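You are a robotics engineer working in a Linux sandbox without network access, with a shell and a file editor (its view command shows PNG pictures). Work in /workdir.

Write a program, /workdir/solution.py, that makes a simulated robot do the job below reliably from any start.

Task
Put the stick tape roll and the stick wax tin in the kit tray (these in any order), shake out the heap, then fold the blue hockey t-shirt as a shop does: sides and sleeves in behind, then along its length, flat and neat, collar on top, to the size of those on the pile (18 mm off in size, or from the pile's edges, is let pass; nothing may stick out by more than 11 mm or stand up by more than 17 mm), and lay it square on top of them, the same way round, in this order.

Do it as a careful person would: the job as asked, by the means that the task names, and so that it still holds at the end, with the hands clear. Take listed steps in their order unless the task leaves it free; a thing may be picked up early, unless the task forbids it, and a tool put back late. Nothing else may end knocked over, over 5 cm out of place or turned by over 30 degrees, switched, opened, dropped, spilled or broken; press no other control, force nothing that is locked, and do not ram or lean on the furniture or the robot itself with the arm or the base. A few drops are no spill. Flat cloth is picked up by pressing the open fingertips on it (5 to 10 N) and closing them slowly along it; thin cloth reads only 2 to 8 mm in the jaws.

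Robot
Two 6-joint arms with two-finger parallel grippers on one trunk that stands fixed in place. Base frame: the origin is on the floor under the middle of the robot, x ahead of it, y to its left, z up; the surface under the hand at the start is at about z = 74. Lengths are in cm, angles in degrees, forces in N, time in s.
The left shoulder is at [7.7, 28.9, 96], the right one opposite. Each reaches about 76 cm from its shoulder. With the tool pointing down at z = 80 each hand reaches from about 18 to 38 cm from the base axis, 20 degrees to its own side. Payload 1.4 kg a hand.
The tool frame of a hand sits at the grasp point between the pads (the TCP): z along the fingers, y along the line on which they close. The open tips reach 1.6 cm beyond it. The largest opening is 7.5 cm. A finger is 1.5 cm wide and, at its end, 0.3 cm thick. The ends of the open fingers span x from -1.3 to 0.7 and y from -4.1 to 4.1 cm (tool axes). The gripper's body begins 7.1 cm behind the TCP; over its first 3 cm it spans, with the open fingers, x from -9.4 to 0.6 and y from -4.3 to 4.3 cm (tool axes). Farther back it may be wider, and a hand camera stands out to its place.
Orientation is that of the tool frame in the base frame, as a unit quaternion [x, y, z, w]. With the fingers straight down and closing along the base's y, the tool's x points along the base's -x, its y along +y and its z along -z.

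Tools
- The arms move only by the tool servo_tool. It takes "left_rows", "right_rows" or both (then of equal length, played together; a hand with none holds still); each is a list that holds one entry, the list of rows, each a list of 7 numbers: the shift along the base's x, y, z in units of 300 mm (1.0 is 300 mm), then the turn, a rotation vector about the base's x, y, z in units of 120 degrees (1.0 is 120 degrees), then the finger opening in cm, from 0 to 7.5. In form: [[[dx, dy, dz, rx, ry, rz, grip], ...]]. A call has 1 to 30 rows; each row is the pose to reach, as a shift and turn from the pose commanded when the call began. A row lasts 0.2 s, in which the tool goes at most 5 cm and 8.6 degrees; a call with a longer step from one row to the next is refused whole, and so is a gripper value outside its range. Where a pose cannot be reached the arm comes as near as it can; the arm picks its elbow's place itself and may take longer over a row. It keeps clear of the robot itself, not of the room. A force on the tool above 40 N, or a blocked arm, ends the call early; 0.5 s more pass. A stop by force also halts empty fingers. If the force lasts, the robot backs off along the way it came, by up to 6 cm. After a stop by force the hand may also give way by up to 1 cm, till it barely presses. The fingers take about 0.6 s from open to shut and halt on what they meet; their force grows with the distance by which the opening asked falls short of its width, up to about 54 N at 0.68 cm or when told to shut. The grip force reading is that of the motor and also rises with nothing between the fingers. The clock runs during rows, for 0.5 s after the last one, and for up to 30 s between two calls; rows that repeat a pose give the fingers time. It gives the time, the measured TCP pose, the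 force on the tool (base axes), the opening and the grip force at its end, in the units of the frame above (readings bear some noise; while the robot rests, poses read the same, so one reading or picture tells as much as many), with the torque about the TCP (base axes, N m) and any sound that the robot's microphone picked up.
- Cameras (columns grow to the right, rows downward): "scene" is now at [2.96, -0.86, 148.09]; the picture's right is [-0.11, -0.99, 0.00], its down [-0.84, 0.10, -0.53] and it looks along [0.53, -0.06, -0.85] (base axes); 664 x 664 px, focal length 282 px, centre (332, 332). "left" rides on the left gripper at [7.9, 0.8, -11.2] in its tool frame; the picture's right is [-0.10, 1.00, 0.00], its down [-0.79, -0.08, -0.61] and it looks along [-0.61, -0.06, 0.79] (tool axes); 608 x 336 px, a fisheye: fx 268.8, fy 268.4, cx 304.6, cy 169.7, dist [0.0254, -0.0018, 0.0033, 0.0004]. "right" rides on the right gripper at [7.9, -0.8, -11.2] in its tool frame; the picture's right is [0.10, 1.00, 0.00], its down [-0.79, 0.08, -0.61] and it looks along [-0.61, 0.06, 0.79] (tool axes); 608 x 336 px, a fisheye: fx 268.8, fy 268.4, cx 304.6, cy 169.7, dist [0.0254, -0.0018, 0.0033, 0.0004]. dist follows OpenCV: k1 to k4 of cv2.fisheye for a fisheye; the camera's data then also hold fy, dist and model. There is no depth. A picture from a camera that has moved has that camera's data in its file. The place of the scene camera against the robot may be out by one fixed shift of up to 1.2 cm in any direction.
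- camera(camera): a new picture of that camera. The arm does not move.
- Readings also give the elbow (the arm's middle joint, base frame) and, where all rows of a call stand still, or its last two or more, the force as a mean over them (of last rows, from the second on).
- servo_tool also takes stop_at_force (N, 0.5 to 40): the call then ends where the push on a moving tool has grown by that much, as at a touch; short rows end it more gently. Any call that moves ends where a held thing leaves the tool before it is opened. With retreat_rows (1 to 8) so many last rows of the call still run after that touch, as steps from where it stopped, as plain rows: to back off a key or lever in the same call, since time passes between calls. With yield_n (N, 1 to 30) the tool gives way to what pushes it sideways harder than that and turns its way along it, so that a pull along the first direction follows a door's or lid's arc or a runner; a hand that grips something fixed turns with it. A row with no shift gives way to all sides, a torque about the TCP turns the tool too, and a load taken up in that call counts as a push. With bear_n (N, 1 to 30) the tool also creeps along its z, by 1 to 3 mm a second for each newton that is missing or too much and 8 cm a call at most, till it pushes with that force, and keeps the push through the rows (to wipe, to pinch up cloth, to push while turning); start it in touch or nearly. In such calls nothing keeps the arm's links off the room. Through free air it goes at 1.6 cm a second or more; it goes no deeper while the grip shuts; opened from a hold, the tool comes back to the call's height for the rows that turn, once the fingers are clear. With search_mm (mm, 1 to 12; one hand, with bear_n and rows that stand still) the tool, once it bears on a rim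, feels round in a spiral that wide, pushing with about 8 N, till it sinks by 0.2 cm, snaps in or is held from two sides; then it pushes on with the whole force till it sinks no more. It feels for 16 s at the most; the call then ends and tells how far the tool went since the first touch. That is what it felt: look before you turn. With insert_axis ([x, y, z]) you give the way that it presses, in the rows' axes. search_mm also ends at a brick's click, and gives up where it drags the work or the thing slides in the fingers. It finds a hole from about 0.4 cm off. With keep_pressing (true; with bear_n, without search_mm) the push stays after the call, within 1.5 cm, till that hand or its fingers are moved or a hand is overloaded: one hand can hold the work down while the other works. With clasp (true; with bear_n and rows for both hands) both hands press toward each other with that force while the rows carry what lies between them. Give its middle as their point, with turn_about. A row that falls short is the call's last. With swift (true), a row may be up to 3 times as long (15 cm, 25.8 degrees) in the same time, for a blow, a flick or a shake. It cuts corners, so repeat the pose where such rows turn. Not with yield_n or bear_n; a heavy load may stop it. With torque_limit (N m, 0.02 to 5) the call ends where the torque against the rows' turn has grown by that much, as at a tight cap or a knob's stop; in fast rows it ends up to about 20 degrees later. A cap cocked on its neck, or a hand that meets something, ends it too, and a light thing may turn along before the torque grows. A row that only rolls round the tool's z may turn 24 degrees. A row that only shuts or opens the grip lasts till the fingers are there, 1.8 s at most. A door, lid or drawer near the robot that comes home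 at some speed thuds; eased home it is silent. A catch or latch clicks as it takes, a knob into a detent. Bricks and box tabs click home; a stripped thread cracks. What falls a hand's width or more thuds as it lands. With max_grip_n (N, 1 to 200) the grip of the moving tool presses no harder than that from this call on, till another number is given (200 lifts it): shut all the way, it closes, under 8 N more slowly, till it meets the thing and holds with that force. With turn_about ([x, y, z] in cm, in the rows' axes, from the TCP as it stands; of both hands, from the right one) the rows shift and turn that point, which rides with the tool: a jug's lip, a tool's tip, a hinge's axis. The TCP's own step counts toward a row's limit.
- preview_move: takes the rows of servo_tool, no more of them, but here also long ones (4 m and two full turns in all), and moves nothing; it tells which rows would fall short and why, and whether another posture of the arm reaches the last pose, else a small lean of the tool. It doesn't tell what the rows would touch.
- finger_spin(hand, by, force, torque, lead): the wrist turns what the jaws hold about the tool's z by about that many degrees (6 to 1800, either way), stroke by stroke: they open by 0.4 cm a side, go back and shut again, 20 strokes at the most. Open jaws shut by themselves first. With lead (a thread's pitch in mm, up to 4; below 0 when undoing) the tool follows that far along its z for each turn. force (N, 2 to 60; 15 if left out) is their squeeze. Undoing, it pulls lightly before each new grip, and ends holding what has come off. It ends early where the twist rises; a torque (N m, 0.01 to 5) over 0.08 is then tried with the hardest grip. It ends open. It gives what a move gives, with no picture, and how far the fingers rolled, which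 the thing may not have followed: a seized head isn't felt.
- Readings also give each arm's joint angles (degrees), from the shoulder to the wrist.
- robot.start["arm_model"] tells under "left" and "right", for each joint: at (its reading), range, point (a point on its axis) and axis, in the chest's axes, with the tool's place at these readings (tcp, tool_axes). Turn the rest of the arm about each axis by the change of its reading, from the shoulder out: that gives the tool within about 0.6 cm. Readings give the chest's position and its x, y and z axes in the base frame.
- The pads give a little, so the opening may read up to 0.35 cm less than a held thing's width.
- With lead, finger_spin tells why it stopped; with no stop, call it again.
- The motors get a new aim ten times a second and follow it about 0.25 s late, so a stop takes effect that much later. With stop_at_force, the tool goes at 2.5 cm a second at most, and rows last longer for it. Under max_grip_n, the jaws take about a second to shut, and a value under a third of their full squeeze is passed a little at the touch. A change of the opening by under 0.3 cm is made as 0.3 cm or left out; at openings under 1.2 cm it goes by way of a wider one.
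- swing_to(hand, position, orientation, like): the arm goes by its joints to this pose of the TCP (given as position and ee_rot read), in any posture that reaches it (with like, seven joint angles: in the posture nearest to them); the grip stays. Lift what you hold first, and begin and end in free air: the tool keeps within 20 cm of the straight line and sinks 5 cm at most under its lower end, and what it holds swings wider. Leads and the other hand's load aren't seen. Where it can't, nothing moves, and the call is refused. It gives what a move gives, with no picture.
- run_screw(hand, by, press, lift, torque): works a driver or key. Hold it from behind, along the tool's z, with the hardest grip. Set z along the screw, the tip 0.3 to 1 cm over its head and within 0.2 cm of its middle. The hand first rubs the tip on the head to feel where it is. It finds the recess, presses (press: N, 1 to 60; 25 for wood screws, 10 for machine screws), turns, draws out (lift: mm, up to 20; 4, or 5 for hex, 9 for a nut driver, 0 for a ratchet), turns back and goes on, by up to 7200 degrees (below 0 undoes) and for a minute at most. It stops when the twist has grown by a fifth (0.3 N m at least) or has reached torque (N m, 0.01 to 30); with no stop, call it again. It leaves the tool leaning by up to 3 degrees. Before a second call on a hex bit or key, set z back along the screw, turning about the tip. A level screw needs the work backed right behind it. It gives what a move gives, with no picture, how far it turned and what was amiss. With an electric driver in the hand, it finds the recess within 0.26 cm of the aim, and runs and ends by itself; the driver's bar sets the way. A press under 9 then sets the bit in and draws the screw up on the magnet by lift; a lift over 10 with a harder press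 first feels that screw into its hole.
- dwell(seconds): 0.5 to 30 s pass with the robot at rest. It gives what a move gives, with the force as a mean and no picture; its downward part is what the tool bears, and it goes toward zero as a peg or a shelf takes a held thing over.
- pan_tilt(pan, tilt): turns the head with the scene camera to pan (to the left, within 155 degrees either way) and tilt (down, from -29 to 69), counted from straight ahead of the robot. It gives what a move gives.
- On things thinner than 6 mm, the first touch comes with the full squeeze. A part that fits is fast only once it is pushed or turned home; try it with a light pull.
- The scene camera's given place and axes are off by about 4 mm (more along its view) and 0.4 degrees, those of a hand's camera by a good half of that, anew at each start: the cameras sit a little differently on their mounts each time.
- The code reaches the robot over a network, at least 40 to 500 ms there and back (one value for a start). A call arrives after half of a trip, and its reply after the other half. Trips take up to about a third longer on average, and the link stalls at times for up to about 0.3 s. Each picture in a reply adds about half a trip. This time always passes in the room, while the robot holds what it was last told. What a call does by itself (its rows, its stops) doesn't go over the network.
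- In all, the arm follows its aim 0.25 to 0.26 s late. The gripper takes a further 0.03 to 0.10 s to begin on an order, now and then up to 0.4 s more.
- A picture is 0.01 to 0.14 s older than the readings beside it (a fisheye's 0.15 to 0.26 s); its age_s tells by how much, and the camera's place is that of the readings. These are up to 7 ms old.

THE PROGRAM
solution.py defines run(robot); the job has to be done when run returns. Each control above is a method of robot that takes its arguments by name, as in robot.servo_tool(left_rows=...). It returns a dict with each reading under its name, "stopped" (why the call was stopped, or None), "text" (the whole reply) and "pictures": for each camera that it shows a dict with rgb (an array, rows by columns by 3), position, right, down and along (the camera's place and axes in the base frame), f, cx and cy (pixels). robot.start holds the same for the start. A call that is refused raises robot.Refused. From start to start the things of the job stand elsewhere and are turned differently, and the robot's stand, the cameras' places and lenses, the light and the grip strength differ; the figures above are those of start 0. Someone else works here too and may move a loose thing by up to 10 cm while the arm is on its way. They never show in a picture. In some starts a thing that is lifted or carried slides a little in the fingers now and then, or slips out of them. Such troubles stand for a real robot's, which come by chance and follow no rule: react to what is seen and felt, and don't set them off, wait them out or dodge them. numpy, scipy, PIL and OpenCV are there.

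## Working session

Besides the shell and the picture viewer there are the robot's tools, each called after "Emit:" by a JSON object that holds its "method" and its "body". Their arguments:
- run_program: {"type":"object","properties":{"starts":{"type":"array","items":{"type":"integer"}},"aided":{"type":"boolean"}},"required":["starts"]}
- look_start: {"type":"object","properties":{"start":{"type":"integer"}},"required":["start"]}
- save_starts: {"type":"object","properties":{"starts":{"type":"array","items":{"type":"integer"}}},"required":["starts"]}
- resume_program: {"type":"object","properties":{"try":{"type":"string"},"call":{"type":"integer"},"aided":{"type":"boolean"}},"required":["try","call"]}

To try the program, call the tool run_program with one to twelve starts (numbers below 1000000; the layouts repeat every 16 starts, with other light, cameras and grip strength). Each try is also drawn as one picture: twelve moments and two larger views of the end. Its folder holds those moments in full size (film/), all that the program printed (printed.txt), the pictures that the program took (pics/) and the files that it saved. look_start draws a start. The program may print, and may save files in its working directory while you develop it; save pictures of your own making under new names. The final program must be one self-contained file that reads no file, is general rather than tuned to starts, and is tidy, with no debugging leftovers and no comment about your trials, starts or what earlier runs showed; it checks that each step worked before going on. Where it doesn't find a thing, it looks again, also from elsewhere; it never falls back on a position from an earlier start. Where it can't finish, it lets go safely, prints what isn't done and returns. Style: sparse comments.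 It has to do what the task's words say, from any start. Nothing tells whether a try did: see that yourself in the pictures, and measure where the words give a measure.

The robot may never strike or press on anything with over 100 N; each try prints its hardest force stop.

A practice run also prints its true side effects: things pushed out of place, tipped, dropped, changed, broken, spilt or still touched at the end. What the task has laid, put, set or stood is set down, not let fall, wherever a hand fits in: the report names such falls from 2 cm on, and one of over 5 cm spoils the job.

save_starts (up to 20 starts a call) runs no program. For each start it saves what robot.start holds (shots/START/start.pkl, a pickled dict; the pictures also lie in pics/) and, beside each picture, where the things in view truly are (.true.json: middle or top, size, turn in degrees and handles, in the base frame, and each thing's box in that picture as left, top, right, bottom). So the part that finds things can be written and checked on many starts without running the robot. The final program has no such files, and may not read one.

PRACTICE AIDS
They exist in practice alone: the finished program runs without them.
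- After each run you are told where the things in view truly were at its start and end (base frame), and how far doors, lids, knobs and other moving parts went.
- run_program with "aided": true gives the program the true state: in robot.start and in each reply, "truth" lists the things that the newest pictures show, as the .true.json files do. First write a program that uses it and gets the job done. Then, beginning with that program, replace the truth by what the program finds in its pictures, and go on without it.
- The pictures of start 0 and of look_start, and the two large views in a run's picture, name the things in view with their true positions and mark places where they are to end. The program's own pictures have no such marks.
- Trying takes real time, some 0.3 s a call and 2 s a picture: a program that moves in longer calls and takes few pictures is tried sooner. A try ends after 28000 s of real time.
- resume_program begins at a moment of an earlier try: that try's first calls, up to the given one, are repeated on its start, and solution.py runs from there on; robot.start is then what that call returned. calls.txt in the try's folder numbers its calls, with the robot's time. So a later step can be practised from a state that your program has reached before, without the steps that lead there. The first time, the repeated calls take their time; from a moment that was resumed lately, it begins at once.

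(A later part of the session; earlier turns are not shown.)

Emit:
{"method": "run_program", "body": {"starts": [0,5,6,8,13,14,10,7,2,3,4,12], "aided": true}}

```text
start 0: the program ran to its end; ended at 303 s after 178 calls; force stops 0; side effects: hk tee on the floor; picture: runs/021_start0/film.png
truly, at the start (base frame, cm): stick tape roll middle [41.2, 23.4, 75.2], turned -72.0 degrees; tray top [59.9, 3.8, 74.4], turned -76.0 degrees; stick wax tin middle [41.3, -0.2, 75.2], turned 177.0 degrees; blue hockey t-shirt middle [45.1, -17.3, 77.2], its own corners (two of the hem, then the upper outer ends) [[42.8, -23.3, 74.1], [45.5, -16.2, 74.1], [55.3, -11.0, 74.1], [50.6, -23.6, 74.1]], the middle of its top edge [56.7, -14.8, 74.3], 18% lying open; kit tray middle [59.9, 3.8, 75.7], turned -76.0 degrees
truly, at the end (base frame, cm): stick tape roll middle [61.9, 6.6, 75.6], turned -92.0 degrees; tray top [60.0, 4.3, 74.4], turned -77.0 degrees; stick wax tin middle [55.8, 3.7, 75.6], turned -170.0 degrees; blue hockey t-shirt middle [29.1, 5.2, 3.2], its own corners (two of the hem, then the upper outer ends) [[29.5, -9.2, 0.9], [34.1, -0.3, 0.2], [29.3, 7.1, 0.1], [20.4, 14.6, 0.3]], the middle of its top edge [26.2, 3.4, 0.1], 20% lying open; folded red t-shirt middle [48.9, -53.5, 77.1], turned -95.0 degrees; folded grey t-shirt middle [48.6, -53.6, 75.0], turned -97.0 degrees
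Trying again: the blue t-shirt is not in view
Trying again: the blue t-shirt is not in view
Trying again: the blue t-shirt is not in view
Trying again: the blue t-shirt is not in view
Trying again: the blue t-shirt is not in view

start 5: the program ran to its end; ended at 274 s after 150 calls; force stops 0; side effects: hk tee on the floor; picture: runs/021_start5/film.png
truly, at the start (base frame, cm): stick tape roll middle [50.2, 4.6, 75.2], turned -80.0 degrees; tray top [68.7, 3.3, 74.4], turned -120.0 degrees; stick wax tin middle [43.4, -5.6, 75.2], turned -56.0 degrees; blue hockey t-shirt middle [45.8, -26.0, 77.0], its own corners (two of the hem, then the upper outer ends) [[38.2, -23.5, 74.2], [44.6, -28.8, 74.5], [44.1, -34.5, 74.1], [40.8, -16.8, 74.1]], the middle of its top edge [55.5, -29.0, 74.9], 18% lying open
truly, at the end (base frame, cm): stick tape roll middle [50.2, 4.6, 75.2], turned -80.0 degrees; tray top [68.7, 3.3, 74.4], turned -120.0 degrees; stick wax tin middle [49.0, -8.7, 75.2], turned -83.0 degrees; blue hockey t-shirt middle [27.9, 24.3, 3.8], its own corners (two of the hem, then the upper outer ends) [[22.9, 21.9, 0.1], [31.4, 19.9, 1.3], [27.5, 33.4, 0.4], [29.7, 16.5, 0.1]], the middle of its top edge [17.6, 24.6, 3.2], 15% lying open
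Trying again: no arm reaches both the tape roll and the tray
Trying again: no arm reaches both the wax tin and the tray
Trying again: no arm reaches both the tape roll and the tray
Trying again: no arm reaches both the wax tin and the tray
Trying again: no arm reaches both the tape roll and the tray
Trying again: no arm reaches both the wax tin and the tray
Trying again: no arm reaches both the tape roll and the tray
Trying again: no arm reaches both the wax tin and the tray
Trying again: the cloth has slipped from the fingers

start 6: the program ran to its end; ended at 168 s after 100 calls; force stops 0; side effects: hk tee on the floor; picture: runs/021_start6/film.png
truly, at the start (base frame, cm): stick tape roll middle [49.2, 11.0, 75.2], turned -88.0 degrees; tray top [64.3, 14.0, 74.4], turned -81.0 degrees; stick wax tin middle [37.7, -5.5, 75.2], turned -18.0 degrees; blue hockey t-shirt middle [46.7, -19.1, 77.2], its own corners (two of the hem, then the upper outer ends) [[44.2, -13.2, 74.1], [47.1, -20.2, 74.1], [43.6, -30.7, 74.1], [38.3, -18.3, 74.1]], the middle of its top edge [39.9, -28.9, 74.3], 18% lying open
truly, at the end (base frame, cm): stick tape roll middle [66.8, 14.3, 75.6], turned -80.0 degrees; tray top [64.4, 14.1, 74.4], turned -81.0 degrees; stick wax tin middle [59.1, 12.7, 75.6], turned 14.0 degrees; blue hockey t-shirt middle [21.2, 20.6, 3.6], its own corners (two of the hem, then the upper outer ends) [[-1.3, 16.6, 6.2], [16.8, 28.9, 1.0], [24.7, 23.8, 0.1], [18.0, 16.9, 0.1]], the middle of its top edge [24.5, 19.3, 0.5], 21% lying open

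start 8: the program ran to its end; ended at 356 s after 201 calls; force stops 0; side effects: none; picture: runs/021_start8/film.png
truly, at the start (base frame, cm): stick tape roll middle [44.0, 14.1, 75.2], turned -113.0 degrees; tray top [62.2, 12.6, 74.4], turned -129.0 degrees; stick wax tin middle [42.2, 5.3, 75.2], turned 72.0 degrees; blue hockey t-shirt middle [46.0, -17.9, 77.2], its own corners (two of the hem, then the upper outer ends) [[47.3, -24.1, 74.1], [45.8, -16.8, 74.1], [51.1, -7.0, 74.1], [54.0, -20.2, 74.1]], the middle of its top edge [54.4, -9.5, 74.3], 18% lying open
truly, at the end (base frame, cm): stick tape roll middle [44.0, 14.1, 75.2], turned -113.0 degrees; tray top [62.2, 12.6, 74.4], turned -129.0 degrees; stick wax tin middle [64.0, 10.7, 75.6], turned 87.0 degrees; blue hockey t-shirt middle [40.3, -21.5, 74.7], its own corners (two of the hem, then the upper outer ends) [[35.0, 3.2, 74.5], [54.2, 0.6, 74.2], [60.1, -29.7, 74.1], [40.7, -32.6, 74.8]], the middle of its top edge [36.9, -42.1, 74.2], 67% lying open; folded red t-shirt middle [62.0, -57.5, 77.1], turned -111.0 degrees; folded grey t-shirt middle [61.9, -57.0, 75.0], turned -113.0 degrees
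Trying again: no arm reaches both the tape roll and the tray
Trying again: no arm reaches both the tape roll and the tray
Trying again: no arm reaches both the tape roll and the tray
Trying again: no arm reaches both the tape roll and the tray
Trying again: no arm reaches both the tape roll and the tray
Trying again: no arm reaches both the tape roll and the tray
Trying again: no arm reaches both the tape roll and the tray

start 13: the program ran to its end; ended at 159 s after 101 calls; force stops 0; side effects: hk tee on the floor; picture: runs/021_start13/film.png
truly, at the start (base frame, cm): stick tape roll middle [35.9, 17.8, 75.2], turned -77.0 degrees; tray top [66.7, 11.4, 74.4], turned -62.0 degrees; stick wax tin middle [40.8, 4.1, 75.2], turned -14.0 degrees; blue hockey t-shirt middle [46.7, -17.9, 77.2], its own corners (two of the hem, then the upper outer ends) [[50.3, -23.2, 74.1], [46.1, -17.0, 74.1], [47.4, -5.9, 74.1], [55.0, -17.0, 74.1]], the middle of its top edge [51.4, -7.0, 74.3], 18% lying open; kit tray middle [66.7, 11.4, 75.7], turned -62.0 degrees
truly, at the end (base frame, cm): stick tape roll middle [68.6, 14.8, 75.6], turned -70.0 degrees; tray top [66.7, 12.0, 74.4], turned -62.0 degrees; stick wax tin middle [63.6, 11.1, 75.6], turned 3.0 degrees; blue hockey t-shirt middle [21.8, 21.9, 3.7], its own corners (two of the hem, then the upper outer ends) [[2.3, 17.1, 4.8], [15.1, 19.1, 4.2], [33.0, 24.5, 0.1], [26.4, 31.5, 0.1]], the middle of its top edge [16.9, 21.7, 0.4], 22% lying open

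start 14: the program ran to its end; ended at 271 s after 153 calls; force stops 0; side effects: hk tee on the floor; picture: runs/021_start14/film.png
truly, at the start (base frame, cm): stick tape roll middle [34.3, 3.5, 75.2], turned 145.0 degrees; tray top [61.2, 6.8, 74.4], turned -105.0 degrees; stick wax tin middle [36.8, -12.4, 75.2], turned -6.0 degrees; blue hockey t-shirt middle [46.3, -25.4, 77.0], its own corners (two of the hem, then the upper outer ends) [[46.0, -17.4, 74.2], [43.2, -25.2, 74.5], [37.7, -26.7, 74.1], [53.2, -17.5, 74.1]], the middle of its top edge [46.8, -35.5, 74.9], 18% lying open; kit tray middle [61.2, 6.8, 75.7], turned -105.0 degrees
truly, at the end (base frame, cm): stick tape roll middle [57.4, 8.8, 75.6], turned 166.0 degrees; tray top [61.2, 6.8, 74.4], turned -105.0 degrees; stick wax tin middle [64.6, 7.9, 75.6], turned 24.0 degrees; blue hockey t-shirt middle [23.7, 9.9, 4.4], its own corners (two of the hem, then the upper outer ends) [[18.1, 12.8, 6.5], [14.2, -5.6, 10.2], [21.5, 11.6, 4.7], [18.6, 21.3, 0.1]], the middle of its top edge [27.0, 2.4, 0.2], 21% lying open
Trying again: the tape roll is not where it was
Trying again: the tape roll is not where it was
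Trying again: the tape roll is not where it was
Trying again: the tape roll is not where it was
Trying again: the tape roll is not where it was
Trying again: the tape roll is not where it was

start 10: the program ran to its end; ended at 405 s after 190 calls; force stops 0; side effects: none; picture: runs/021_start10/film.png
truly, at the start (base frame, cm): stick tape roll middle [42.3, 22.6, 75.2], turned -60.0 degrees; tray top [49.9, 2.0, 74.4], turned -95.0 degrees; stick wax tin middle [31.0, -3.3, 75.2], turned 149.0 degrees; blue hockey t-shirt middle [42.0, -20.6, 77.0], its own corners (two of the hem, then the upper outer ends) [[49.8, -18.4, 74.2], [41.5, -17.7, 74.5], [38.6, -12.7, 74.1], [51.4, -25.4, 74.1]], the middle of its top edge [32.4, -23.6, 74.9], 17% lying open; kit tray middle [49.9, 2.0, 75.7], turned -95.0 degrees
truly, at the end (base frame, cm): stick tape roll middle [52.4, 1.4, 75.6], turned -80.0 degrees; tray top [49.9, 2.0, 74.4], turned -95.0 degrees; stick wax tin middle [46.8, 3.0, 75.6], turned 168.0 degrees; blue hockey t-shirt middle [33.9, -32.2, 73.2], its own corners (two of the hem, then the upper outer ends) [[19.0, -11.0, 65.5], [45.7, -9.6, 74.2], [60.1, -39.0, 74.3], [19.3, -42.5, 60.8]], the middle of its top edge [35.4, -50.7, 74.3], 67% lying open; folded red t-shirt middle [43.7, -71.1, 77.1], turned -114.0 degrees; folded grey t-shirt middle [43.5, -70.3, 75.0], turned -116.0 degrees
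Trying again: no corner has come out

start 7: the program ran to its end; ended at 402 s after 214 calls; force stops 0; side effects: none; picture: runs/021_start7/film.png
truly, at the start (base frame, cm): stick tape roll middle [38.3, 30.4, 75.2], turned -95.0 degrees; tray top [56.7, 25.1, 74.4], turned -120.0 degrees; stick wax tin middle [33.3, 20.3, 75.2], turned -127.0 degrees; blue hockey t-shirt middle [51.5, -13.6, 74.2], its own corners (two of the hem, then the upper outer ends) [[24.7, -30.6, 74.2], [26.5, 5.8, 74.2], [65.5, 13.1, 74.3], [62.8, -41.7, 74.3]], the middle of its top edge [73.9, -14.7, 74.2], 100% lying open; kit tray middle [56.7, 25.1, 75.7], turned -120.0 degrees
truly, at the end (base frame, cm): stick tape roll middle [53.8, 27.3, 75.6], turned -104.0 degrees; tray top [56.7, 25.1, 74.4], turned -120.0 degrees; stick wax tin middle [59.5, 23.7, 75.6], turned -115.0 degrees; blue hockey t-shirt middle [30.9, 0.2, 75.2], its own corners (two of the hem, then the upper outer ends) [[26.7, -23.1, 75.3], [40.5, -9.8, 75.0], [25.8, 23.0, 76.7], [45.8, -11.9, 74.5]], the middle of its top edge [36.0, 15.1, 74.4], 42% lying open; folded red t-shirt middle [58.1, -62.1, 77.1], turned -109.0 degrees; folded grey t-shirt middle [58.0, -61.6, 75.0], turned -111.0 degrees
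Trying again: the tape roll is not where it was

start 2: the program ran to its end; ended at 436 s after 237 calls; force stops 1, the hardest at 40 N; side effects: none; picture: runs/021_start2/film.png
truly, at the start (base frame, cm): stick tape roll middle [30.1, 26.8, 75.2], turned -71.0 degrees; tray top [46.3, 19.0, 74.4], turned -109.0 degrees; stick wax tin middle [28.3, 17.9, 75.2], turned 87.0 degrees; blue hockey t-shirt middle [48.8, -18.3, 74.2], its own corners (two of the hem, then the upper outer ends) [[22.8, -36.6, 74.2], [22.8, -0.1, 74.2], [61.4, 9.1, 74.3], [61.5, -45.7, 74.3]], the middle of its top edge [71.2, -18.3, 74.2], 100% lying open; kit tray middle [46.3, 19.0, 75.7], turned -109.0 degrees
truly, at the end (base frame, cm): stick tape roll middle [48.8, 18.6, 75.6], turned -81.0 degrees; tray top [46.3, 19.0, 74.4], turned -109.0 degrees; stick wax tin middle [42.6, 20.3, 75.6], turned 99.0 degrees; blue hockey t-shirt middle [34.1, -26.3, 74.9], its own corners (two of the hem, then the upper outer ends) [[41.3, -4.2, 74.5], [26.3, -5.6, 77.1], [26.1, -42.3, 75.1], [59.9, -34.1, 74.2]], the middle of its top edge [34.1, -46.8, 74.4], 68% lying open; folded red t-shirt middle [44.4, -66.2, 77.1], turned -73.0 degrees; folded grey t-shirt middle [44.3, -65.3, 75.0], turned -75.0 degrees; kit tray middle [46.3, 19.0, 75.7], turned -109.0 degrees
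Trying again: an arm did not get there
Trying again: the move with the cloth was cut short

start 3: the program ran to its end; ended at 387 s after 228 calls; force stops 0; side effects: hk tee on the floor; picture: runs/021_start3/film.png
truly, at the start (base frame, cm): stick tape roll middle [32.9, 15.5, 75.2], turned 45.0 degrees; tray top [59.5, 16.4, 74.4], turned -57.0 degrees; stick wax tin middle [42.6, 18.5, 75.2], turned -119.0 degrees; blue hockey t-shirt middle [54.3, -22.3, 74.2], its own corners (two of the hem, then the upper outer ends) [[28.0, -40.1, 74.2], [28.7, -3.6, 74.3], [67.5, 4.9, 74.3], [66.5, -50.0, 74.3]], the middle of its top edge [76.7, -22.7, 74.2], 100% lying open; kit tray middle [59.5, 16.4, 75.7], turned -57.0 degrees
truly, at the end (base frame, cm): stick tape roll middle [62.2, 18.6, 75.6], turned 62.0 degrees; tray top [59.5, 16.4, 74.4], turned -57.0 degrees; stick wax tin middle [56.2, 14.8, 75.6], turned -119.0 degrees; blue hockey t-shirt middle [22.8, -12.9, 3.4], its own corners (two of the hem, then the upper outer ends) [[13.9, 6.7, 4.9], [18.0, -14.3, 5.0], [18.9, -32.9, 1.8], [24.0, -11.1, 8.6]], the middle of its top edge [19.7, -25.2, 1.2], 28% lying open
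Trying again: the move with the cloth was cut short

start 4: the program ran to its end; ended at 285 s after 175 calls; force stops 0; side effects: none; picture: runs/021_start4/film.png
truly, at the start (base frame, cm): stick tape roll middle [44.8, 32.4, 75.2], turned -88.0 degrees; tray top [53.6, 17.0, 74.4], turned -104.0 degrees; stick wax tin middle [27.9, 17.0, 75.2], turned -88.0 degrees; blue hockey t-shirt middle [52.2, -19.3, 74.2], its own corners (two of the hem, then the upper outer ends) [[25.7, -36.9, 74.2], [26.7, -0.4, 74.3], [65.6, 7.8, 74.3], [64.1, -47.1, 74.3]], the middle of its top edge [74.6, -19.9, 74.2], 100% lying open; kit tray middle [53.6, 17.0, 75.7], turned -104.0 degrees
truly, at the end (base frame, cm): stick tape roll middle [56.0, 16.4, 75.6], turned -107.0 degrees; tray top [53.6, 17.0, 74.4], turned -104.0 degrees; stick wax tin middle [50.0, 18.6, 75.6], turned -74.0 degrees; blue hockey t-shirt middle [41.5, -63.2, 79.5], its own corners (two of the hem, then the upper outer ends) [[51.9, -59.9, 79.1], [51.8, -62.7, 79.0], [42.3, -68.0, 79.1], [40.8, -61.6, 80.3]], the middle of its top edge [51.9, -59.9, 79.4], 29% lying open; folded red t-shirt middle [43.6, -63.6, 77.1], turned -73.0 degrees; folded grey t-shirt middle [43.5, -62.7, 75.0], turned -76.0 degrees

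start 12: the program ran to its end; ended at 262 s after 165 calls; force stops 0; side effects: none; picture: runs/021_start12/film.png
truly, at the start (base frame, cm): stick tape roll middle [33.7, 25.4, 75.2], turned -117.0 degrees; tray top [48.9, 12.5, 74.4], turned -86.0 degrees; stick wax tin middle [34.7, 11.7, 75.2], turned -77.0 degrees; blue hockey t-shirt middle [52.2, -17.6, 74.2], its own corners (two of the hem, then the upper outer ends) [[25.5, -34.7, 74.2], [27.0, 1.7, 74.3], [66.0, 9.3, 74.3], [63.8, -45.5, 74.3]], the middle of its top edge [74.6, -18.5, 74.2], 100% lying open; kit tray middle [48.9, 12.5, 75.7], turned -86.0 degrees
truly, at the end (base frame, cm): stick tape roll middle [51.9, 13.7, 75.6], turned -126.0 degrees; tray top [49.0, 13.5, 74.4], turned -86.0 degrees; stick wax tin middle [44.4, 13.2, 75.6], turned -69.0 degrees; blue hockey t-shirt middle [47.3, -62.1, 79.3], its own corners (two of the hem, then the upper outer ends) [[57.8, -55.1, 79.3], [58.2, -61.1, 79.7], [49.7, -60.0, 79.4], [44.5, -60.1, 78.9]], the middle of its top edge [57.4, -58.0, 78.9], 29% lying open; folded red t-shirt middle [47.8, -63.3, 77.1], turned -68.0 degrees; folded grey t-shirt middle [47.8, -62.0, 75.0], turned -69.0 degrees
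```

```bash
cd /workdir; cat dev/lg.sh; W=190 dev/lg.sh 021 '.' 4 | tail -75
```

```text
#!/bin/bash
# dev/lg.sh RUN pattern starts...
r=$1; pat=$2; shift; shift
for s in "$@"; do echo "== $s $(grep real= /workdir/runs/${r}_start$s/log.txt | tail -1 | grep -oE 't=[0-9.]+ real=[0-9]+')"; grep -E "$pat" /workdir/runs/${r}_start$s/log.txt | sed -E 's/pos \[.*\] cmd.*F/F/; s/ +/ /g; s/([0-9]\.[0-9]{2})[0-9]+/\1/g; s/out of reach, approached as far as the arm can//' | cut -c1-${W:-140}; done
touch t=158.1 real=1519 right tip [ 55.7 -30.3 74.3] cmd [ 55.7 -30.3 74.3] F [0.6, 0.8, 4.7] w 2.53 gf 0.1 
 off aim [ 0.5 -0.2 -0.9]
closed t=164.8 real=1649 right tip [ 55.7 -30.3 74.2] cmd [ 55.7 -30.3 74.2] F [2.0, 0.4, 9.2] w 0.44 gf 6.7 
 PTS held t=168 hR(28.3,-9.6,76.0) hL(26.1,-1.5,75.3) sL(58.9,-2.4,76.4) sR(64.4,-6.1,78.0) nk(70.5,-7.8,74.2) top 78.7
 flap left held 6.02 15.34 flap 6.5 wide -0.96 hem 6.0
 flap right held 33.82 21.93 flap 12.0 wide 0.33 hem 6.0
 flap left held 6.02 15.34 flap 4.95 wide 0.59 hem 6.65
 flap right held 33.82 21.93 flap 12.2 wide 0.13 hem 6.65
 PTS look t=179 hR(28.0,-7.7,75.9) hL(26.3,-1.5,75.3) sL(59.7,-1.5,76.1) sR(64.9,-3.5,77.5) nk(71.0,-7.3,74.2) top 78.7
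OBLONG [26.2 -3.4] -0.91 43.76 print 0.19 
 [[ -9.3 -9.2 -9.4 -9.6 -9.8 -10.2 -10.4 -10.8 -11.2]
 [ 9.2 9.6 9.6 9.7 9.5 9.1 10.4 11.2 11.5]] [[18.5 18.8 19. 19.3 19.3 19.3 20.8 22. 22.8]]
MARK fold_strip 113
pull 10 turn 0 4.1 (4, np.float64(0.12))
touch t=186.6 real=1912 right tip [37.2 -4.5 74.4] cmd [37.2 -4.5 74.4] F [3.2, -0.2, 9.0] w 6.97 gf 0.0 
 off aim [ 0.1 0.2 -0.2]
slid t=188.7 real=1945 right tip [25.9 -4.4 74.6] cmd [25.9 -4.4 74.6] F [2.9, 0.7, 4.7] w 6.97 gf 0.0 
 wanted [26.9 -4.5]
 PTS look t=194 hR(19.3,-4.9,68.1) hL(20.7,-1.3,67.3) sL(48.6,-0.9,76.0) sR(53.9,-2.8,77.5) nk(60.6,-6.1,74.2) top 78.6
OBLONG [25.5 -4. ] 1.88 34.14 print 0.0 
 [[ -9.4 -9.5 -9.9 -10.2 -10.3 -10.7 -10.8 -11.2 -11.3]
 [ 10.1 9.8 9.7 9.6 9.4 10.3 11.2 11.6 11.5]] [[19.5 19.3 19.5 19.8 19.8 21. 22. 22.8 22.8]]
MARK fold_strip 120
pull 0 turn 0 1.79 (14, np.float64(0.42))
 outline left at [55.7 7. ] was [ 0.7 -1.5] now [-0.4 -0.5] misfit 0.13 pitch 24.0 yaw -30.12
touch t=201.9 real=2012 left tip [56. 6.2 74.5] cmd [56. 6.2 74.5] F [-4.9, 2.2, 3.6] w 2.97 gf 0.0 
 off aim [ 0.9 -0.4 -0.9]
closed t=204.3 real=2050 left tip [56.4 5.7 74.4] cmd [56.4 5.7 74.4] F [-2.9, 0.8, 8.3] w 0.31 gf 51.6 
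 outline right at [ 58.6 -12.8] was [ 0.5 -1.1] now [ 0.9 -1.3] misfit 0.08 pitch 24.0 yaw 33.88
touch t=211.8 real=2148 right tip [ 59.5 -14.2 74.7] cmd [ 59.5 -14.2 74.7] F [-4.7, -1.6, 6.1] w 2.97 gf 0.1 
 off aim [ 0.7 0.3 -0.1]
closed t=214.3 real=2183 right tip [ 59.6 -13.9 74.7] cmd [ 59.6 -13.9 74.7] F [-5.5, -1.5, 8.0] w 0.26 gf 33.7 
 PTS ahead t=217 hR(27.8,-1.8,74.9) hL(27.9,0.9,75.1) sL(60.9,0.9,77.6) sR(65.6,-3.3,79.3) nk(72.9,-5.9,78.7) top 82.9
HEM draw 14 [25. -4.] 1.88 span 9.59 351.31
HEM [29. -1.] -1.54
 sights left 7.5 0.2 [9.4 9.8]
 sights right 7.35 -1.0 [ 9.5 -9.6]
 sights left 5.5 -0.5 [ 7.1 10.2]
 sights right 6.75 -0.4 [ 7.2 -9.1]
 PTS down t=225 hR(27.9,-1.8,75.1) hL(28.0,1.2,75.3) sL(37.4,3.6,74.9) sR(38.6,-3.4,76.3) nk(35.5,-3.7,78.0) top 80.5
 PTS look t=233 hR(27.8,-1.8,75.0) hL(27.9,1.0,74.9) sL(37.4,3.6,74.9) sR(38.6,-3.4,76.3) nk(25.5,-4.0,74.6) top 77.9
OBLONG [48.5 -1. ] 179.95 23.48 print 61.94 
 [[-10.2 -10.7 -10.9 -11.2 -11.9 -12.2 -12.2 -11.9 -9.4]
 [ 11. 11.1 10.8 11.1 11.1 11.3 11.3 11.3 11.6]] [[21.3 21.7 21.8 22.3 23. 23.5 23.5 23.3 21. ]]
MARK stack 143
 PTS packet t=236 hR(27.8,-1.8,75.0) hL(27.9,1.0,74.9) sL(37.4,3.6,74.9) sR(38.6,-3.4,76.3) nk(25.5,-4.0,74.6) top 77.9
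PACKET [48.5 -0.9] 179.95 [23.5 22.3] print 60.75 pile [ 42.4 -61.7] 15.0 
 [[-10.2 -10.7 -10.9 -11.2 -11.9 -12.2 -12.2 -11.9 -9.4]
 [ 11.1 11.1 10.8 11.1 11.1 11.3 11.3 11.3 11.6]]
back 0 [29, 74, 114, 166, 146, 174, 218, 298, 394, 491]
 outline right at [47. 8.2] was [ 0.7 -1.2] now [0.8 1.1] misfit 0.1 pitch 24.0 yaw 41.82
touch t=246.3 real=2469 right tip [47.3 9. 74.8] cmd [47.3 9. 74.8] F [-6.1, -5.1, 7.0] w 4.95 gf 0.0 
 off aim [ 0.4 0.5 -0.3]
MISS0 t=249.0 real=2499 right tip [46.9 9.7 74.7] cmd [46.9 9.7 74.7] F [-2.6, 1.6, 10.0] w 0.0 gf 38.8 
 outline right at [46.6 7.8] was [0.4 0.8] now [0.3 0.9] misfit 0.18 pitch 24.0 yaw 41.82
touch t=255.3 real=2545 right tip [46.6 8.2 74.7] cmd [46.5 8.3 74.7] F [-4.7, -4.3, 4.5] w 5.41 gf 0.1 
 off aim [ 0.2 0.1 -0.5]
closed t=257.9 real=2577 right tip [46.9 8.5 74.6] cmd [46.8 8.5 74.6] F [-3.9, -2.6, 10.4] w 0.44 gf 43.3 
 PTS tow t=263 hR(58.5,-22.6,75.2) hL(60.7,-23.9,75.0) sL(57.5,-33.6,75.2) sR(51.9,-31.0,76.4) nk(58.2,-21.0,74.9) top 83.0
tow t=263.1 real=2646 right tip [ 56.8 -43.6 78.9] cmd [ 56.8 -43.6 78.9] F [0.1, -1.4, -1.3] w 0.4 gf 40.9 
TOW 32 guess [19.5 26.4] 45.22 seen [20.3 27.8] 45.84 cover 0.8
 PTS tow t=266 hR(59.2,-46.6,75.1) hL(60.0,-49.1,74.9) sL(52.5,-54.9,79.3) sR(49.2,-49.3,78.2) nk(59.5,-45.9,75.1) top 85.9
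tow t=266.0 real=2681 right tip [ 46.7 -63.5 82. ] cmd [ 46.8 -63.5 81.8] F [1.3, -0.7, -0.5] w 0.4 gf 40.5 
TOW 15 guess [12. 9.3] 14.75 seen [11.7 8.6] 14.31 cover 0.67
 PTS tow t=268 hR(56.9,-53.1,76.3) hL(56.5,-55.6,76.0) sL(48.1,-60.5,79.7) sR(46.3,-53.6,80.8) nk(57.2,-52.6,76.8) top 85.5
tow t=267.9 real=2707 right tip [ 40.9 -68.6 81.4] cmd [ 40.9 -68.9 80.9] F [-0.9, 1.5, -0.6] w 0.4 gf 40.3 
TOW 7 guess [6.4 3.6] 4.36 seen [7.4 4.9] 6.42 cover 0.7
 PTS tow t=270 hR(52.2,-59.7,79.0) hL(51.9,-62.6,79.0) sL(42.1,-67.2,79.2) sR(41.0,-60.5,80.3) nk(52.2,-59.7,79.4) top 84.6
tow t=270.1 real=2738 right tip [ 33.9 -74.5 80.7] cmd [ 33.9 -75. 80.4] F [2.1, -3.8, -0.5] w 0.4 gf 39.8 
TOW 0 guess [ 0.5 -0.6] -3.5 seen [0.1 0.9] -2.69 cover 0.81
TRIM [ 0.8 -0.5] seen [0.1 0.8] -1.44 cover 0.8
TRIM [ 0.5 -0.3] seen [-0.3 0.3] 1.81 cover 0.78
 PTS end t=279 hR(51.9,-59.9,79.1) hL(51.8,-62.7,79.0) sL(42.3,-68.0,79.1) sR(40.8,-61.6,80.3) nk(51.9,-59.9,79.4) top 82.3
END [-0.9 0.3] -0.81 0.82
DONE True
```

View /workdir/runs/021_start4/film.png

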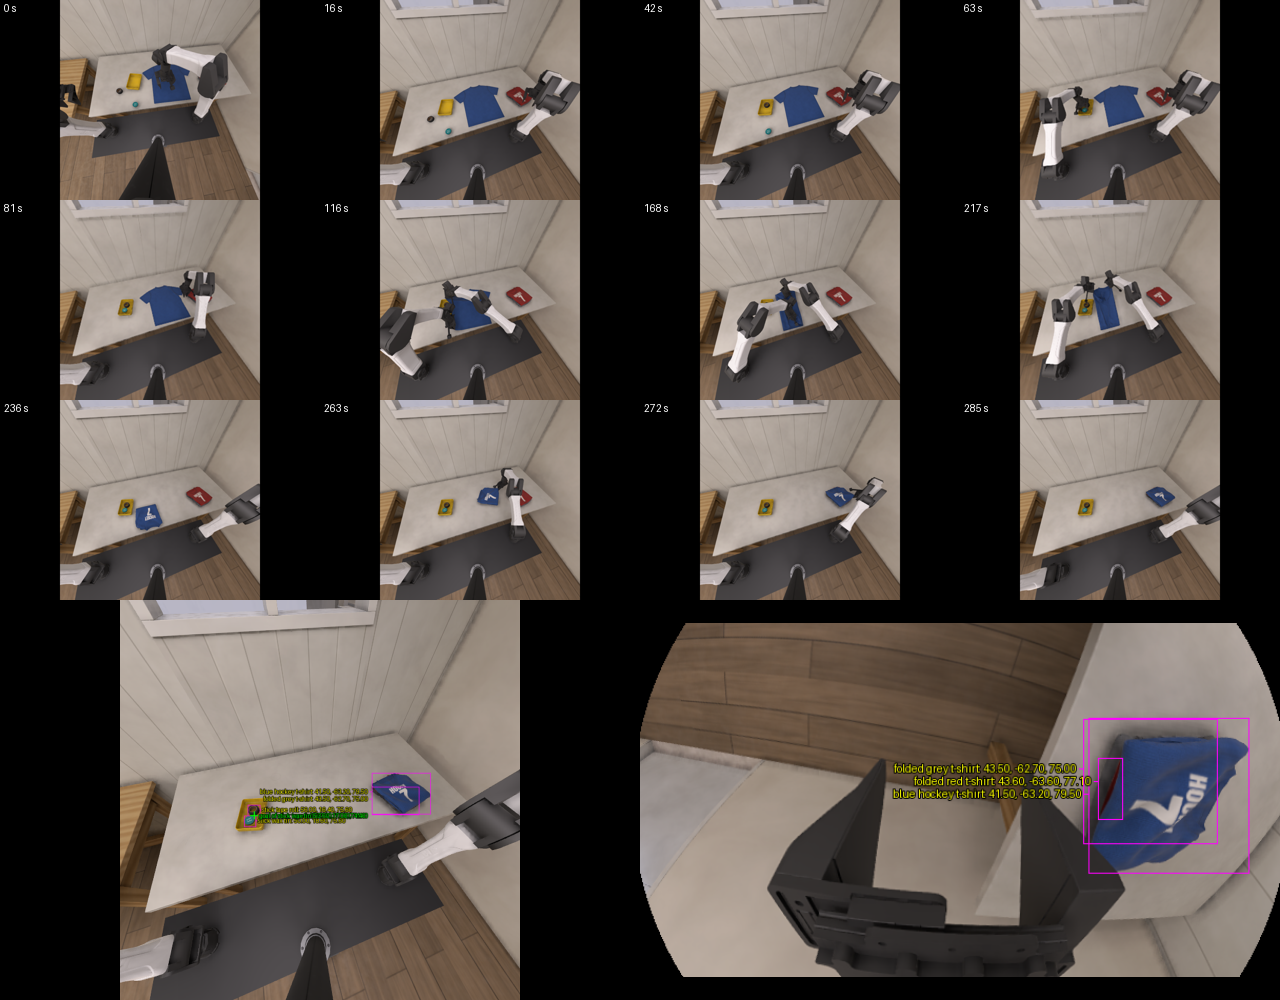

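```bash
cd /workdir; W=200 dev/lg.sh 021 '!|Error|TROUBLE|MISS|closed|place|FIT|MARK|DONE|File|SIDE|sides|tail|VETO|ADDED|LAID|TAUT|PTS' 6 13 0 14 5
```

```text
== 6 t=127.0 real=1636
 PTS look t=56 hR(44.2,-13.2,74.1) hL(47.1,-20.2,74.1) sL(43.6,-30.7,74.1) sR(38.3,-18.3,74.1) nk(39.9,-28.9,74.3) top 83.4
FIT 0 [27.2 -6.5] -31.0 13.76
MARK shake_out 47
 PTS sides t=56 hR(44.2,-13.2,74.1) hL(47.1,-20.2,74.1) sL(43.6,-30.7,74.1) sR(38.3,-18.3,74.1) nk(39.9,-28.9,74.3) top 83.4
 sides
closed t=73.1 real=303 right tip [ 46.2 -30.1 74.4] cmd [ 46.1 -30.1 74.4] F [1.3, 1.0, 8.0] w 0.67 gf 19.5 
 PTS streak t=86 hR(38.5,2.4,74.8) hL(36.7,-10.2,74.2) sL(37.4,-36.2,87.9) sR(39.1,-18.1,75.2) nk(37.0,-35.2,89.8) top 91.2
 tail left [40. 3.5] [ 40. 3.5 51.8 -2.5 53.5 -46. ]
closed t=96.4 real=982 left tip [40.9 -1.3 74.1] cmd [40.9 -1.3 74.1] F [1.6, -3.3, 7.8] w 0.29 gf 44.7 
 PTS streak t=117 hR(35.2,28.5,95.8) hL(42.7,16.1,74.9) sL(53.7,-5.8,74.1) sR(36.0,0.4,79.2) nk(34.9,-2.3,74.4) top 98.2
 tail right [ 48.2 -11.2] [ 48.2 -11.2 52.8 -8. 54.2 -4. ]
closed t=127.0 real=1636 right tip [49.1 -9. 74.3] cmd [49.1 -9.1 74.3] F [1.4, 0.6, 7.2] w 0.34 gf 44.6 
 ! stopped in row 12 (right hand): the force on the tool changed by as much as was asked; the commanded pose now lies on the row's line, as far along as the tool got []
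 PTS taut t=140 hR(47.9,14.2,115.5) hL(54.5,-6.0,100.0) sL(53.0,-39.2,111.7) sR(47.4,-5.2,93.6) nk(49.9,-29.8,105.6) top 120.3
TAUT 54.44 stopped in row 12 (right hand): the force on the tool changed by as much as was asked; the commanded pose now lies on the row's line, as far along as the tool got 0.26 0.34
 PTS sides t=150 hR(22.0,21.3,77.0) hL(25.1,28.7,49.3) sL(26.6,23.4,24.2) sR(20.7,21.9,40.2) nk(23.0,21.1,31.4) top 79.1
 sides
DONE False
== 13 t=121.4 real=1718
 PTS look t=53 hR(50.3,-23.2,74.1) hL(46.1,-17.0,74.1) sL(47.4,-5.9,74.1) sR(55.0,-17.0,74.1) nk(51.4,-7.0,74.3) top 83.4
FIT 0 [ 25.3 -28. ] 26.0 13.82
MARK shake_out 47
 PTS sides t=53 hR(50.3,-23.2,74.1) hL(46.1,-17.0,74.1) sL(47.4,-5.9,74.1) sR(55.0,-17.0,74.1) nk(51.4,-7.0,74.3) top 83.4
 sides
closed t=69.6 real=287 right tip [46.4 -7.9 74.4] cmd [46.5 -7.9 74.4] F [2.1, 1.1, 7.1] w 0.65 gf 20.3 
 PTS streak t=82 hR(41.8,-1.3,75.2) hL(45.9,-8.2,75.2) sL(40.5,-38.1,88.4) sR(43.3,-25.4,74.1) nk(39.6,-39.2,86.2) top 91.1
 tail left [41. -1.5] [41. -1.5 29.2 -3. 45.5 -8.8]
closed t=95.2 real=1061 left tip [41.2 -4.1 74.8] cmd [41.2 -4.1 74.8] F [-1.1, -0.3, 7.1] w 0.29 gf 52.4 
 PTS streak t=112 hR(35.1,27.9,97.1) hL(30.0,15.8,74.2) sL(41.6,-16.1,74.8) sR(42.5,8.2,74.1) nk(40.6,0.5,74.4) top 97.9
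 tail right [ 40.8 -16. ] [ 40.8 -16. 45. -12.5 55.8 40.5]
closed t=121.4 real=1718 right tip [ 41.9 -13.3 74.2] cmd [ 41.9 -13.3 74.2] F [-1.2, 0.8, 7.9] w 0.36 gf 53.3 
 PTS taut t=133 hR(47.6,17.0,117.4) hL(49.9,-7.7,101.4) sL(48.4,-41.1,114.9) sR(53.5,0.0,91.6) nk(51.7,-25.6,99.5) top 120.9
TAUT 59.15 None 0.27 0.32
 PTS sides t=143 hR(21.8,20.0,79.1) hL(18.6,24.1,47.9) sL(31.4,23.6,23.3) sR(29.1,29.0,42.6) nk(18.8,24.7,31.4) top 79.8
 sides
DONE False
== 0 t=148.0 real=1836
 PTS look t=72 hR(42.8,-23.3,74.1) hL(45.5,-16.2,74.1) sL(55.3,-11.0,74.1) sR(50.6,-23.6,74.1) nk(56.7,-14.8,74.3) top 83.4
FIT 0 [ 24. -13.5] -9.5 14.22
MARK shake_out 47
 PTS sides t=72 hR(42.8,-23.3,74.1) hL(45.5,-16.2,74.1) sL(55.3,-11.0,74.1) sR(50.6,-23.6,74.1) nk(56.7,-14.8,74.3) top 83.4
 sides
closed t=92.3 real=298 right tip [52.4 -9.6 74.9] cmd [52.4 -9.7 74.9] F [1.0, 0.7, 7.8] w 0.68 gf 24.2 
 PTS streak t=104 hR(40.0,-1.2,74.2) hL(49.4,-7.9,75.1) sL(40.8,-38.3,87.8) sR(44.2,-26.4,75.0) nk(40.1,-38.4,87.3) top 91.3
 tail left [41.2 -1.8] [41.2 -1.8 31.8 -4.2 50.2 -9. ]
closed t=117.2 real=1189 left tip [39.7 -3.9 74. ] cmd [39.7 -3.9 74. ] F [-2.7, 2.7, 6.9] w 0.37 gf 46.7 
 PTS streak t=136 hR(36.6,28.1,96.8) hL(36.8,31.2,89.0) sL(49.2,2.7,74.1) sR(37.6,9.4,74.1) nk(37.8,-4.5,75.5) top 98.5
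 tail right [37. -5.5] [37. -5.5 43.2 -5. 46.2 -2.2]
closed t=148.0 real=1836 right tip [37.3 -1.8 74.3] cmd [37.2 -1.9 74.3] F [-1.6, -1.1, 5.8] w 0.35 gf 48.9 
 ! stopped in row 8 (left hand): the force on the tool changed by as much as was asked; the commanded pose now lies on the row's line, as far along as the tool got []
 PTS taut t=159 hR(47.5,10.6,117.8) hL(51.2,11.4,110.6) sL(55.7,-21.8,98.0) sR(51.4,-19.7,102.2) nk(48.4,-35.5,115.7) top 120.8
TAUT 47.26 stopped in row 8 (left hand): the force on the tool changed by as much as was asked; the commanded pose now lies on the row's line, as far along as the tool got 0.29 0.32
 PTS sides t=172 hR(22.9,6.3,78.1) hL(26.9,0.5,73.2) sL(28.0,6.2,35.0) sR(24.2,10.8,40.3) nk(28.4,3.1,30.5) top 79.8
 sides
TROUBLE the blue t-shirt is not in view
 PTS look t=203 hR(29.5,-9.2,0.9) hL(34.1,-0.3,0.2) sL(29.3,7.1,0.1) sR(20.4,14.6,0.3) nk(26.2,3.4,0.1) top 9.9
FIT 0 [-23.2 -11.3] 31.5 8.90
MARK shake_out 115
TROUBLE the blue t-shirt is not in view
TROUBLE the blue t-shirt is not in view
 PTS look t=245 hR(29.5,-9.2,0.9) hL(34.1,-0.3,0.2) sL(29.3,7.1,0.1) sR(20.4,14.6,0.3) nk(26.2,3.4,0.1) top 9.9
MARK shake_out 146
TROUBLE the blue t-shirt is not in view
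 PTS look t=266 hR(29.5,-9.2,0.9) hL(34.1,-0.3,0.2) sL(29.3,7.1,0.1) sR(20.4,14.6,0.3) nk(26.2,3.4,0.1) top 9.9
MARK shake_out 162
TROUBLE the blue t-shirt is not in view
 PTS look t=288 hR(29.5,-9.2,0.9) hL(34.1,-0.3,0.2) sL(29.3,7.1,0.1) sR(20.4,14.6,0.3) nk(26.2,3.4,0.1) top 9.9
MARK shake_out 178
DONE False
== 14 t=221.2 real=1922
TROUBLE the tape roll is not where it was
TROUBLE the tape roll is not where it was
TROUBLE the tape roll is not where it was
TROUBLE the tape roll is not where it was
TROUBLE the tape roll is not where it was
TROUBLE the tape roll is not where it was
 PTS look t=134 hR(46.0,-17.4,74.2) hL(43.2,-25.2,74.5) sL(37.7,-26.7,74.1) sR(53.2,-17.5,74.1) nk(46.8,-35.5,74.9) top 82.8
FIT 0 [ 60.8 -44.8] 123.0 13.82
MARK shake_out 100
 PTS sides t=134 hR(46.0,-17.4,74.2) hL(43.2,-25.2,74.5) sL(37.7,-26.7,74.1) sR(53.2,-17.5,74.1) nk(46.8,-35.5,74.9) top 82.8
 sides
closed t=164.0 real=641 right tip [ 52. -17.2 74. ] cmd [ 52.1 -17.2 74. ] F [-1.5, -0.5, 7.4] w 0.63 gf 19.0 
 PTS streak t=177 hR(38.2,-21.6,74.2) hL(38.8,-0.5,74.9) sL(38.3,-3.2,74.1) sR(37.5,-37.2,88.8) nk(34.9,-20.6,74.2) top 92.3
 tail left [39.8 0.5] [39.8 0.5 31. -4. 48.5 -5.8]
closed t=190.8 real=1482 left tip [40.3 -1.1 74.3] cmd [40.3 -1.1 74.3] F [-0.7, -0.4, 7.5] w 0.18 gf 41.5 
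 PTS streak t=208 hR(37.6,14.8,74.2) hL(36.0,27.4,96.4) sL(35.8,3.9,74.8) sR(37.7,-16.3,74.1) nk(40.7,-0.2,74.2) top 97.7
 tail right [ 39.2 -15.5] [ 39.2 -15.5 42. -12.2 43.8 -7. ]
closed t=221.2 real=1922 right tip [ 38.6 -13.4 74. ] cmd [ 38.6 -13.4 74. ] F [0.8, 2.0, 7.4] w 0.33 gf 54.9 
 PTS taut t=235 hR(52.8,-8.4,103.6) hL(47.6,15.9,118.4) sL(47.4,-1.0,92.9) sR(49.5,-41.2,114.9) nk(51.5,-26.7,99.2) top 121.8
TAUT 59.1 None 0.18 0.33
 PTS sides t=246 hR(22.9,14.6,48.0) hL(21.8,12.2,78.2) sL(23.8,12.4,40.7) sR(31.4,15.7,24.6) nk(19.4,2.6,31.1) top 79.8
 sides
DONE False
== 5 t=228.2 real=3133
TROUBLE no arm reaches both the tape roll and the tray
TROUBLE no arm reaches both the wax tin and the tray
TROUBLE no arm reaches both the tape roll and the tray
TROUBLE no arm reaches both the wax tin and the tray
TROUBLE no arm reaches both the tape roll and the tray
TROUBLE no arm reaches both the wax tin and the tray
TROUBLE no arm reaches both the tape roll and the tray
TROUBLE no arm reaches both the wax tin and the tray
 PTS look t=8 hR(38.2,-23.5,74.2) hL(44.6,-28.8,74.5) sL(44.1,-34.5,74.1) sR(40.8,-16.8,74.1) nk(55.5,-29.0,74.9) top 82.8
FIT 0 [ 70.5 -15.5] -155.25 14.04
MARK shake_out 41
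 PTS sides t=8 hR(38.2,-23.5,74.2) hL(44.6,-28.8,74.5) sL(44.1,-34.5,74.1) sR(40.8,-16.8,74.1) nk(55.5,-29.0,74.9) top 82.8
 sides
closed t=40.6 real=216 right tip [ 39.8 -17.9 74.2] cmd [ 39.8 -17.9 74.2] F [-2.4, -1.3, 7.4] w 0.42 gf 54.9 
 PTS streak t=54 hR(41.9,-16.2,76.3) hL(40.5,-6.4,74.7) sL(42.1,-4.1,77.6) sR(40.2,-37.2,88.0) nk(43.0,-21.3,76.3) top 91.8
 tail left [45.5 -3. ] [ 45.5 -3. 40.5 -5.2 55.8 -11.5]
MISS0 t=69.2 real=1198 left tip [46.3 -5.4 74.7] cmd [46.3 -5.4 74.6] F [3.2, -0.8, 8.3] w 0.0 gf 42.3 
 ! stopped in row 3 (left hand): the held thing left the tool; the commanded pose is now the measured one []
closed t=83.3 real=1576 left tip [44.6 -6.3 74.8] cmd [44.6 -6.3 74.8] F [-0.6, 0.4, 1.4] w 0.12 gf 11.1 
 PTS streak t=100 hR(45.1,4.8,74.1) hL(41.3,13.9,77.2) sL(41.2,29.4,95.4) sR(41.5,-12.4,74.1) nk(35.3,12.8,76.7) top 98.9
 tail right [ 43.5 -13.2] [ 43.5 -13.2 48.2 -11.8 53. -4.5]
MISS0 t=110.9 real=2023 right tip [ 43.6 -11.9 76.3] cmd [ 43.6 -11.9 76.3] F [1.9, -0.9, 7.8] w 0.0 gf 42.4 
closed t=126.1 real=2189 right tip [ 43.3 -11.3 74.2] cmd [ 43.2 -11.3 74.2] F [-0.7, -1.7, 9.3] w 0.53 gf 7.4 
TROUBLE the cloth has slipped from the fingers
 PTS look t=156 hR(39.4,-16.6,74.9) hL(41.8,-1.4,74.7) sL(39.0,3.1,74.7) sR(37.5,-39.8,74.9) nk(34.1,-22.0,74.2) top 79.1
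FIT 0 [22.3 -5.9] -30.75 9.43
MARK shake_out 96
 PTS sides t=156 hR(39.4,-16.6,74.9) hL(41.8,-1.4,74.7) sL(39.0,3.1,74.7) sR(37.5,-39.8,74.9) nk(34.1,-22.0,74.2) top 79.1
 sides (2.87, array([53.8, -8.5]), array([ 44.2, -41.2])) (2.89, array([ 44.2, -41.2]), array([53.8, -8.5])) (3.02, array([ 32.5, -26.5]), array([41., 4.]))
closed t=172.2 real=2641 right tip [ 40.8 -39.8 74.1] cmd [ 40.7 -39.7 74.1] F [0.5, -0.6, 8.9] w 0.67 gf 25.1 
 PTS streak t=188 hR(42.5,-12.4,74.8) hL(42.0,-2.0,74.2) sL(33.8,0.4,74.1) sR(41.2,-38.4,89.3) nk(35.9,-22.8,74.6) top 91.7
 tail left [35.5 2. ] [35.5 2. 44.8 0.2 54.8 -9. ]
closed t=199.6 real=2906 left tip [36. -1.7 74.4] cmd [36. -1.7 74.4] F [-2.2, 2.5, 5.8] w 0.3 gf 40.4 
 PTS streak t=216 hR(43.0,-5.6,74.4) hL(49.6,8.3,74.2) sL(37.3,27.9,97.1) sR(31.7,-7.5,74.1) nk(39.8,16.8,74.5) top 98.3
 tail right [52.8 -8.8] [52.8 -8.8 33.8 -7.8 44.8 -6. ]
closed t=228.2 real=3133 right tip [50.1 -5.5 76.7] cmd [50.1 -5.6 76.7] F [1.4, 2.3, 4.6] w 0.34 gf 47.1 
 ! stopped in row 8 (right hand): the force on the tool changed by as much as was asked; the commanded pose now lies on the row's line, as far along as the tool got []
 PTS taut t=241 hR(46.4,-33.1,111.6) hL(53.0,-14.7,99.3) sL(47.8,11.5,117.7) sR(48.3,-29.3,95.6) nk(50.7,-3.8,100.3) top 121.1
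TAUT 48.53 stopped in row 8 (right hand): the force on the tool changed by as much as was asked; the commanded pose now lies on the row's line, as far along as the tool got 0.27 0.32
 PTS sides t=252 hR(22.1,27.0,25.1) hL(28.5,20.0,42.5) sL(23.1,21.8,78.4) sR(27.1,20.4,28.3) nk(19.2,27.2,53.8) top 79.6
 sides
DONE False
```

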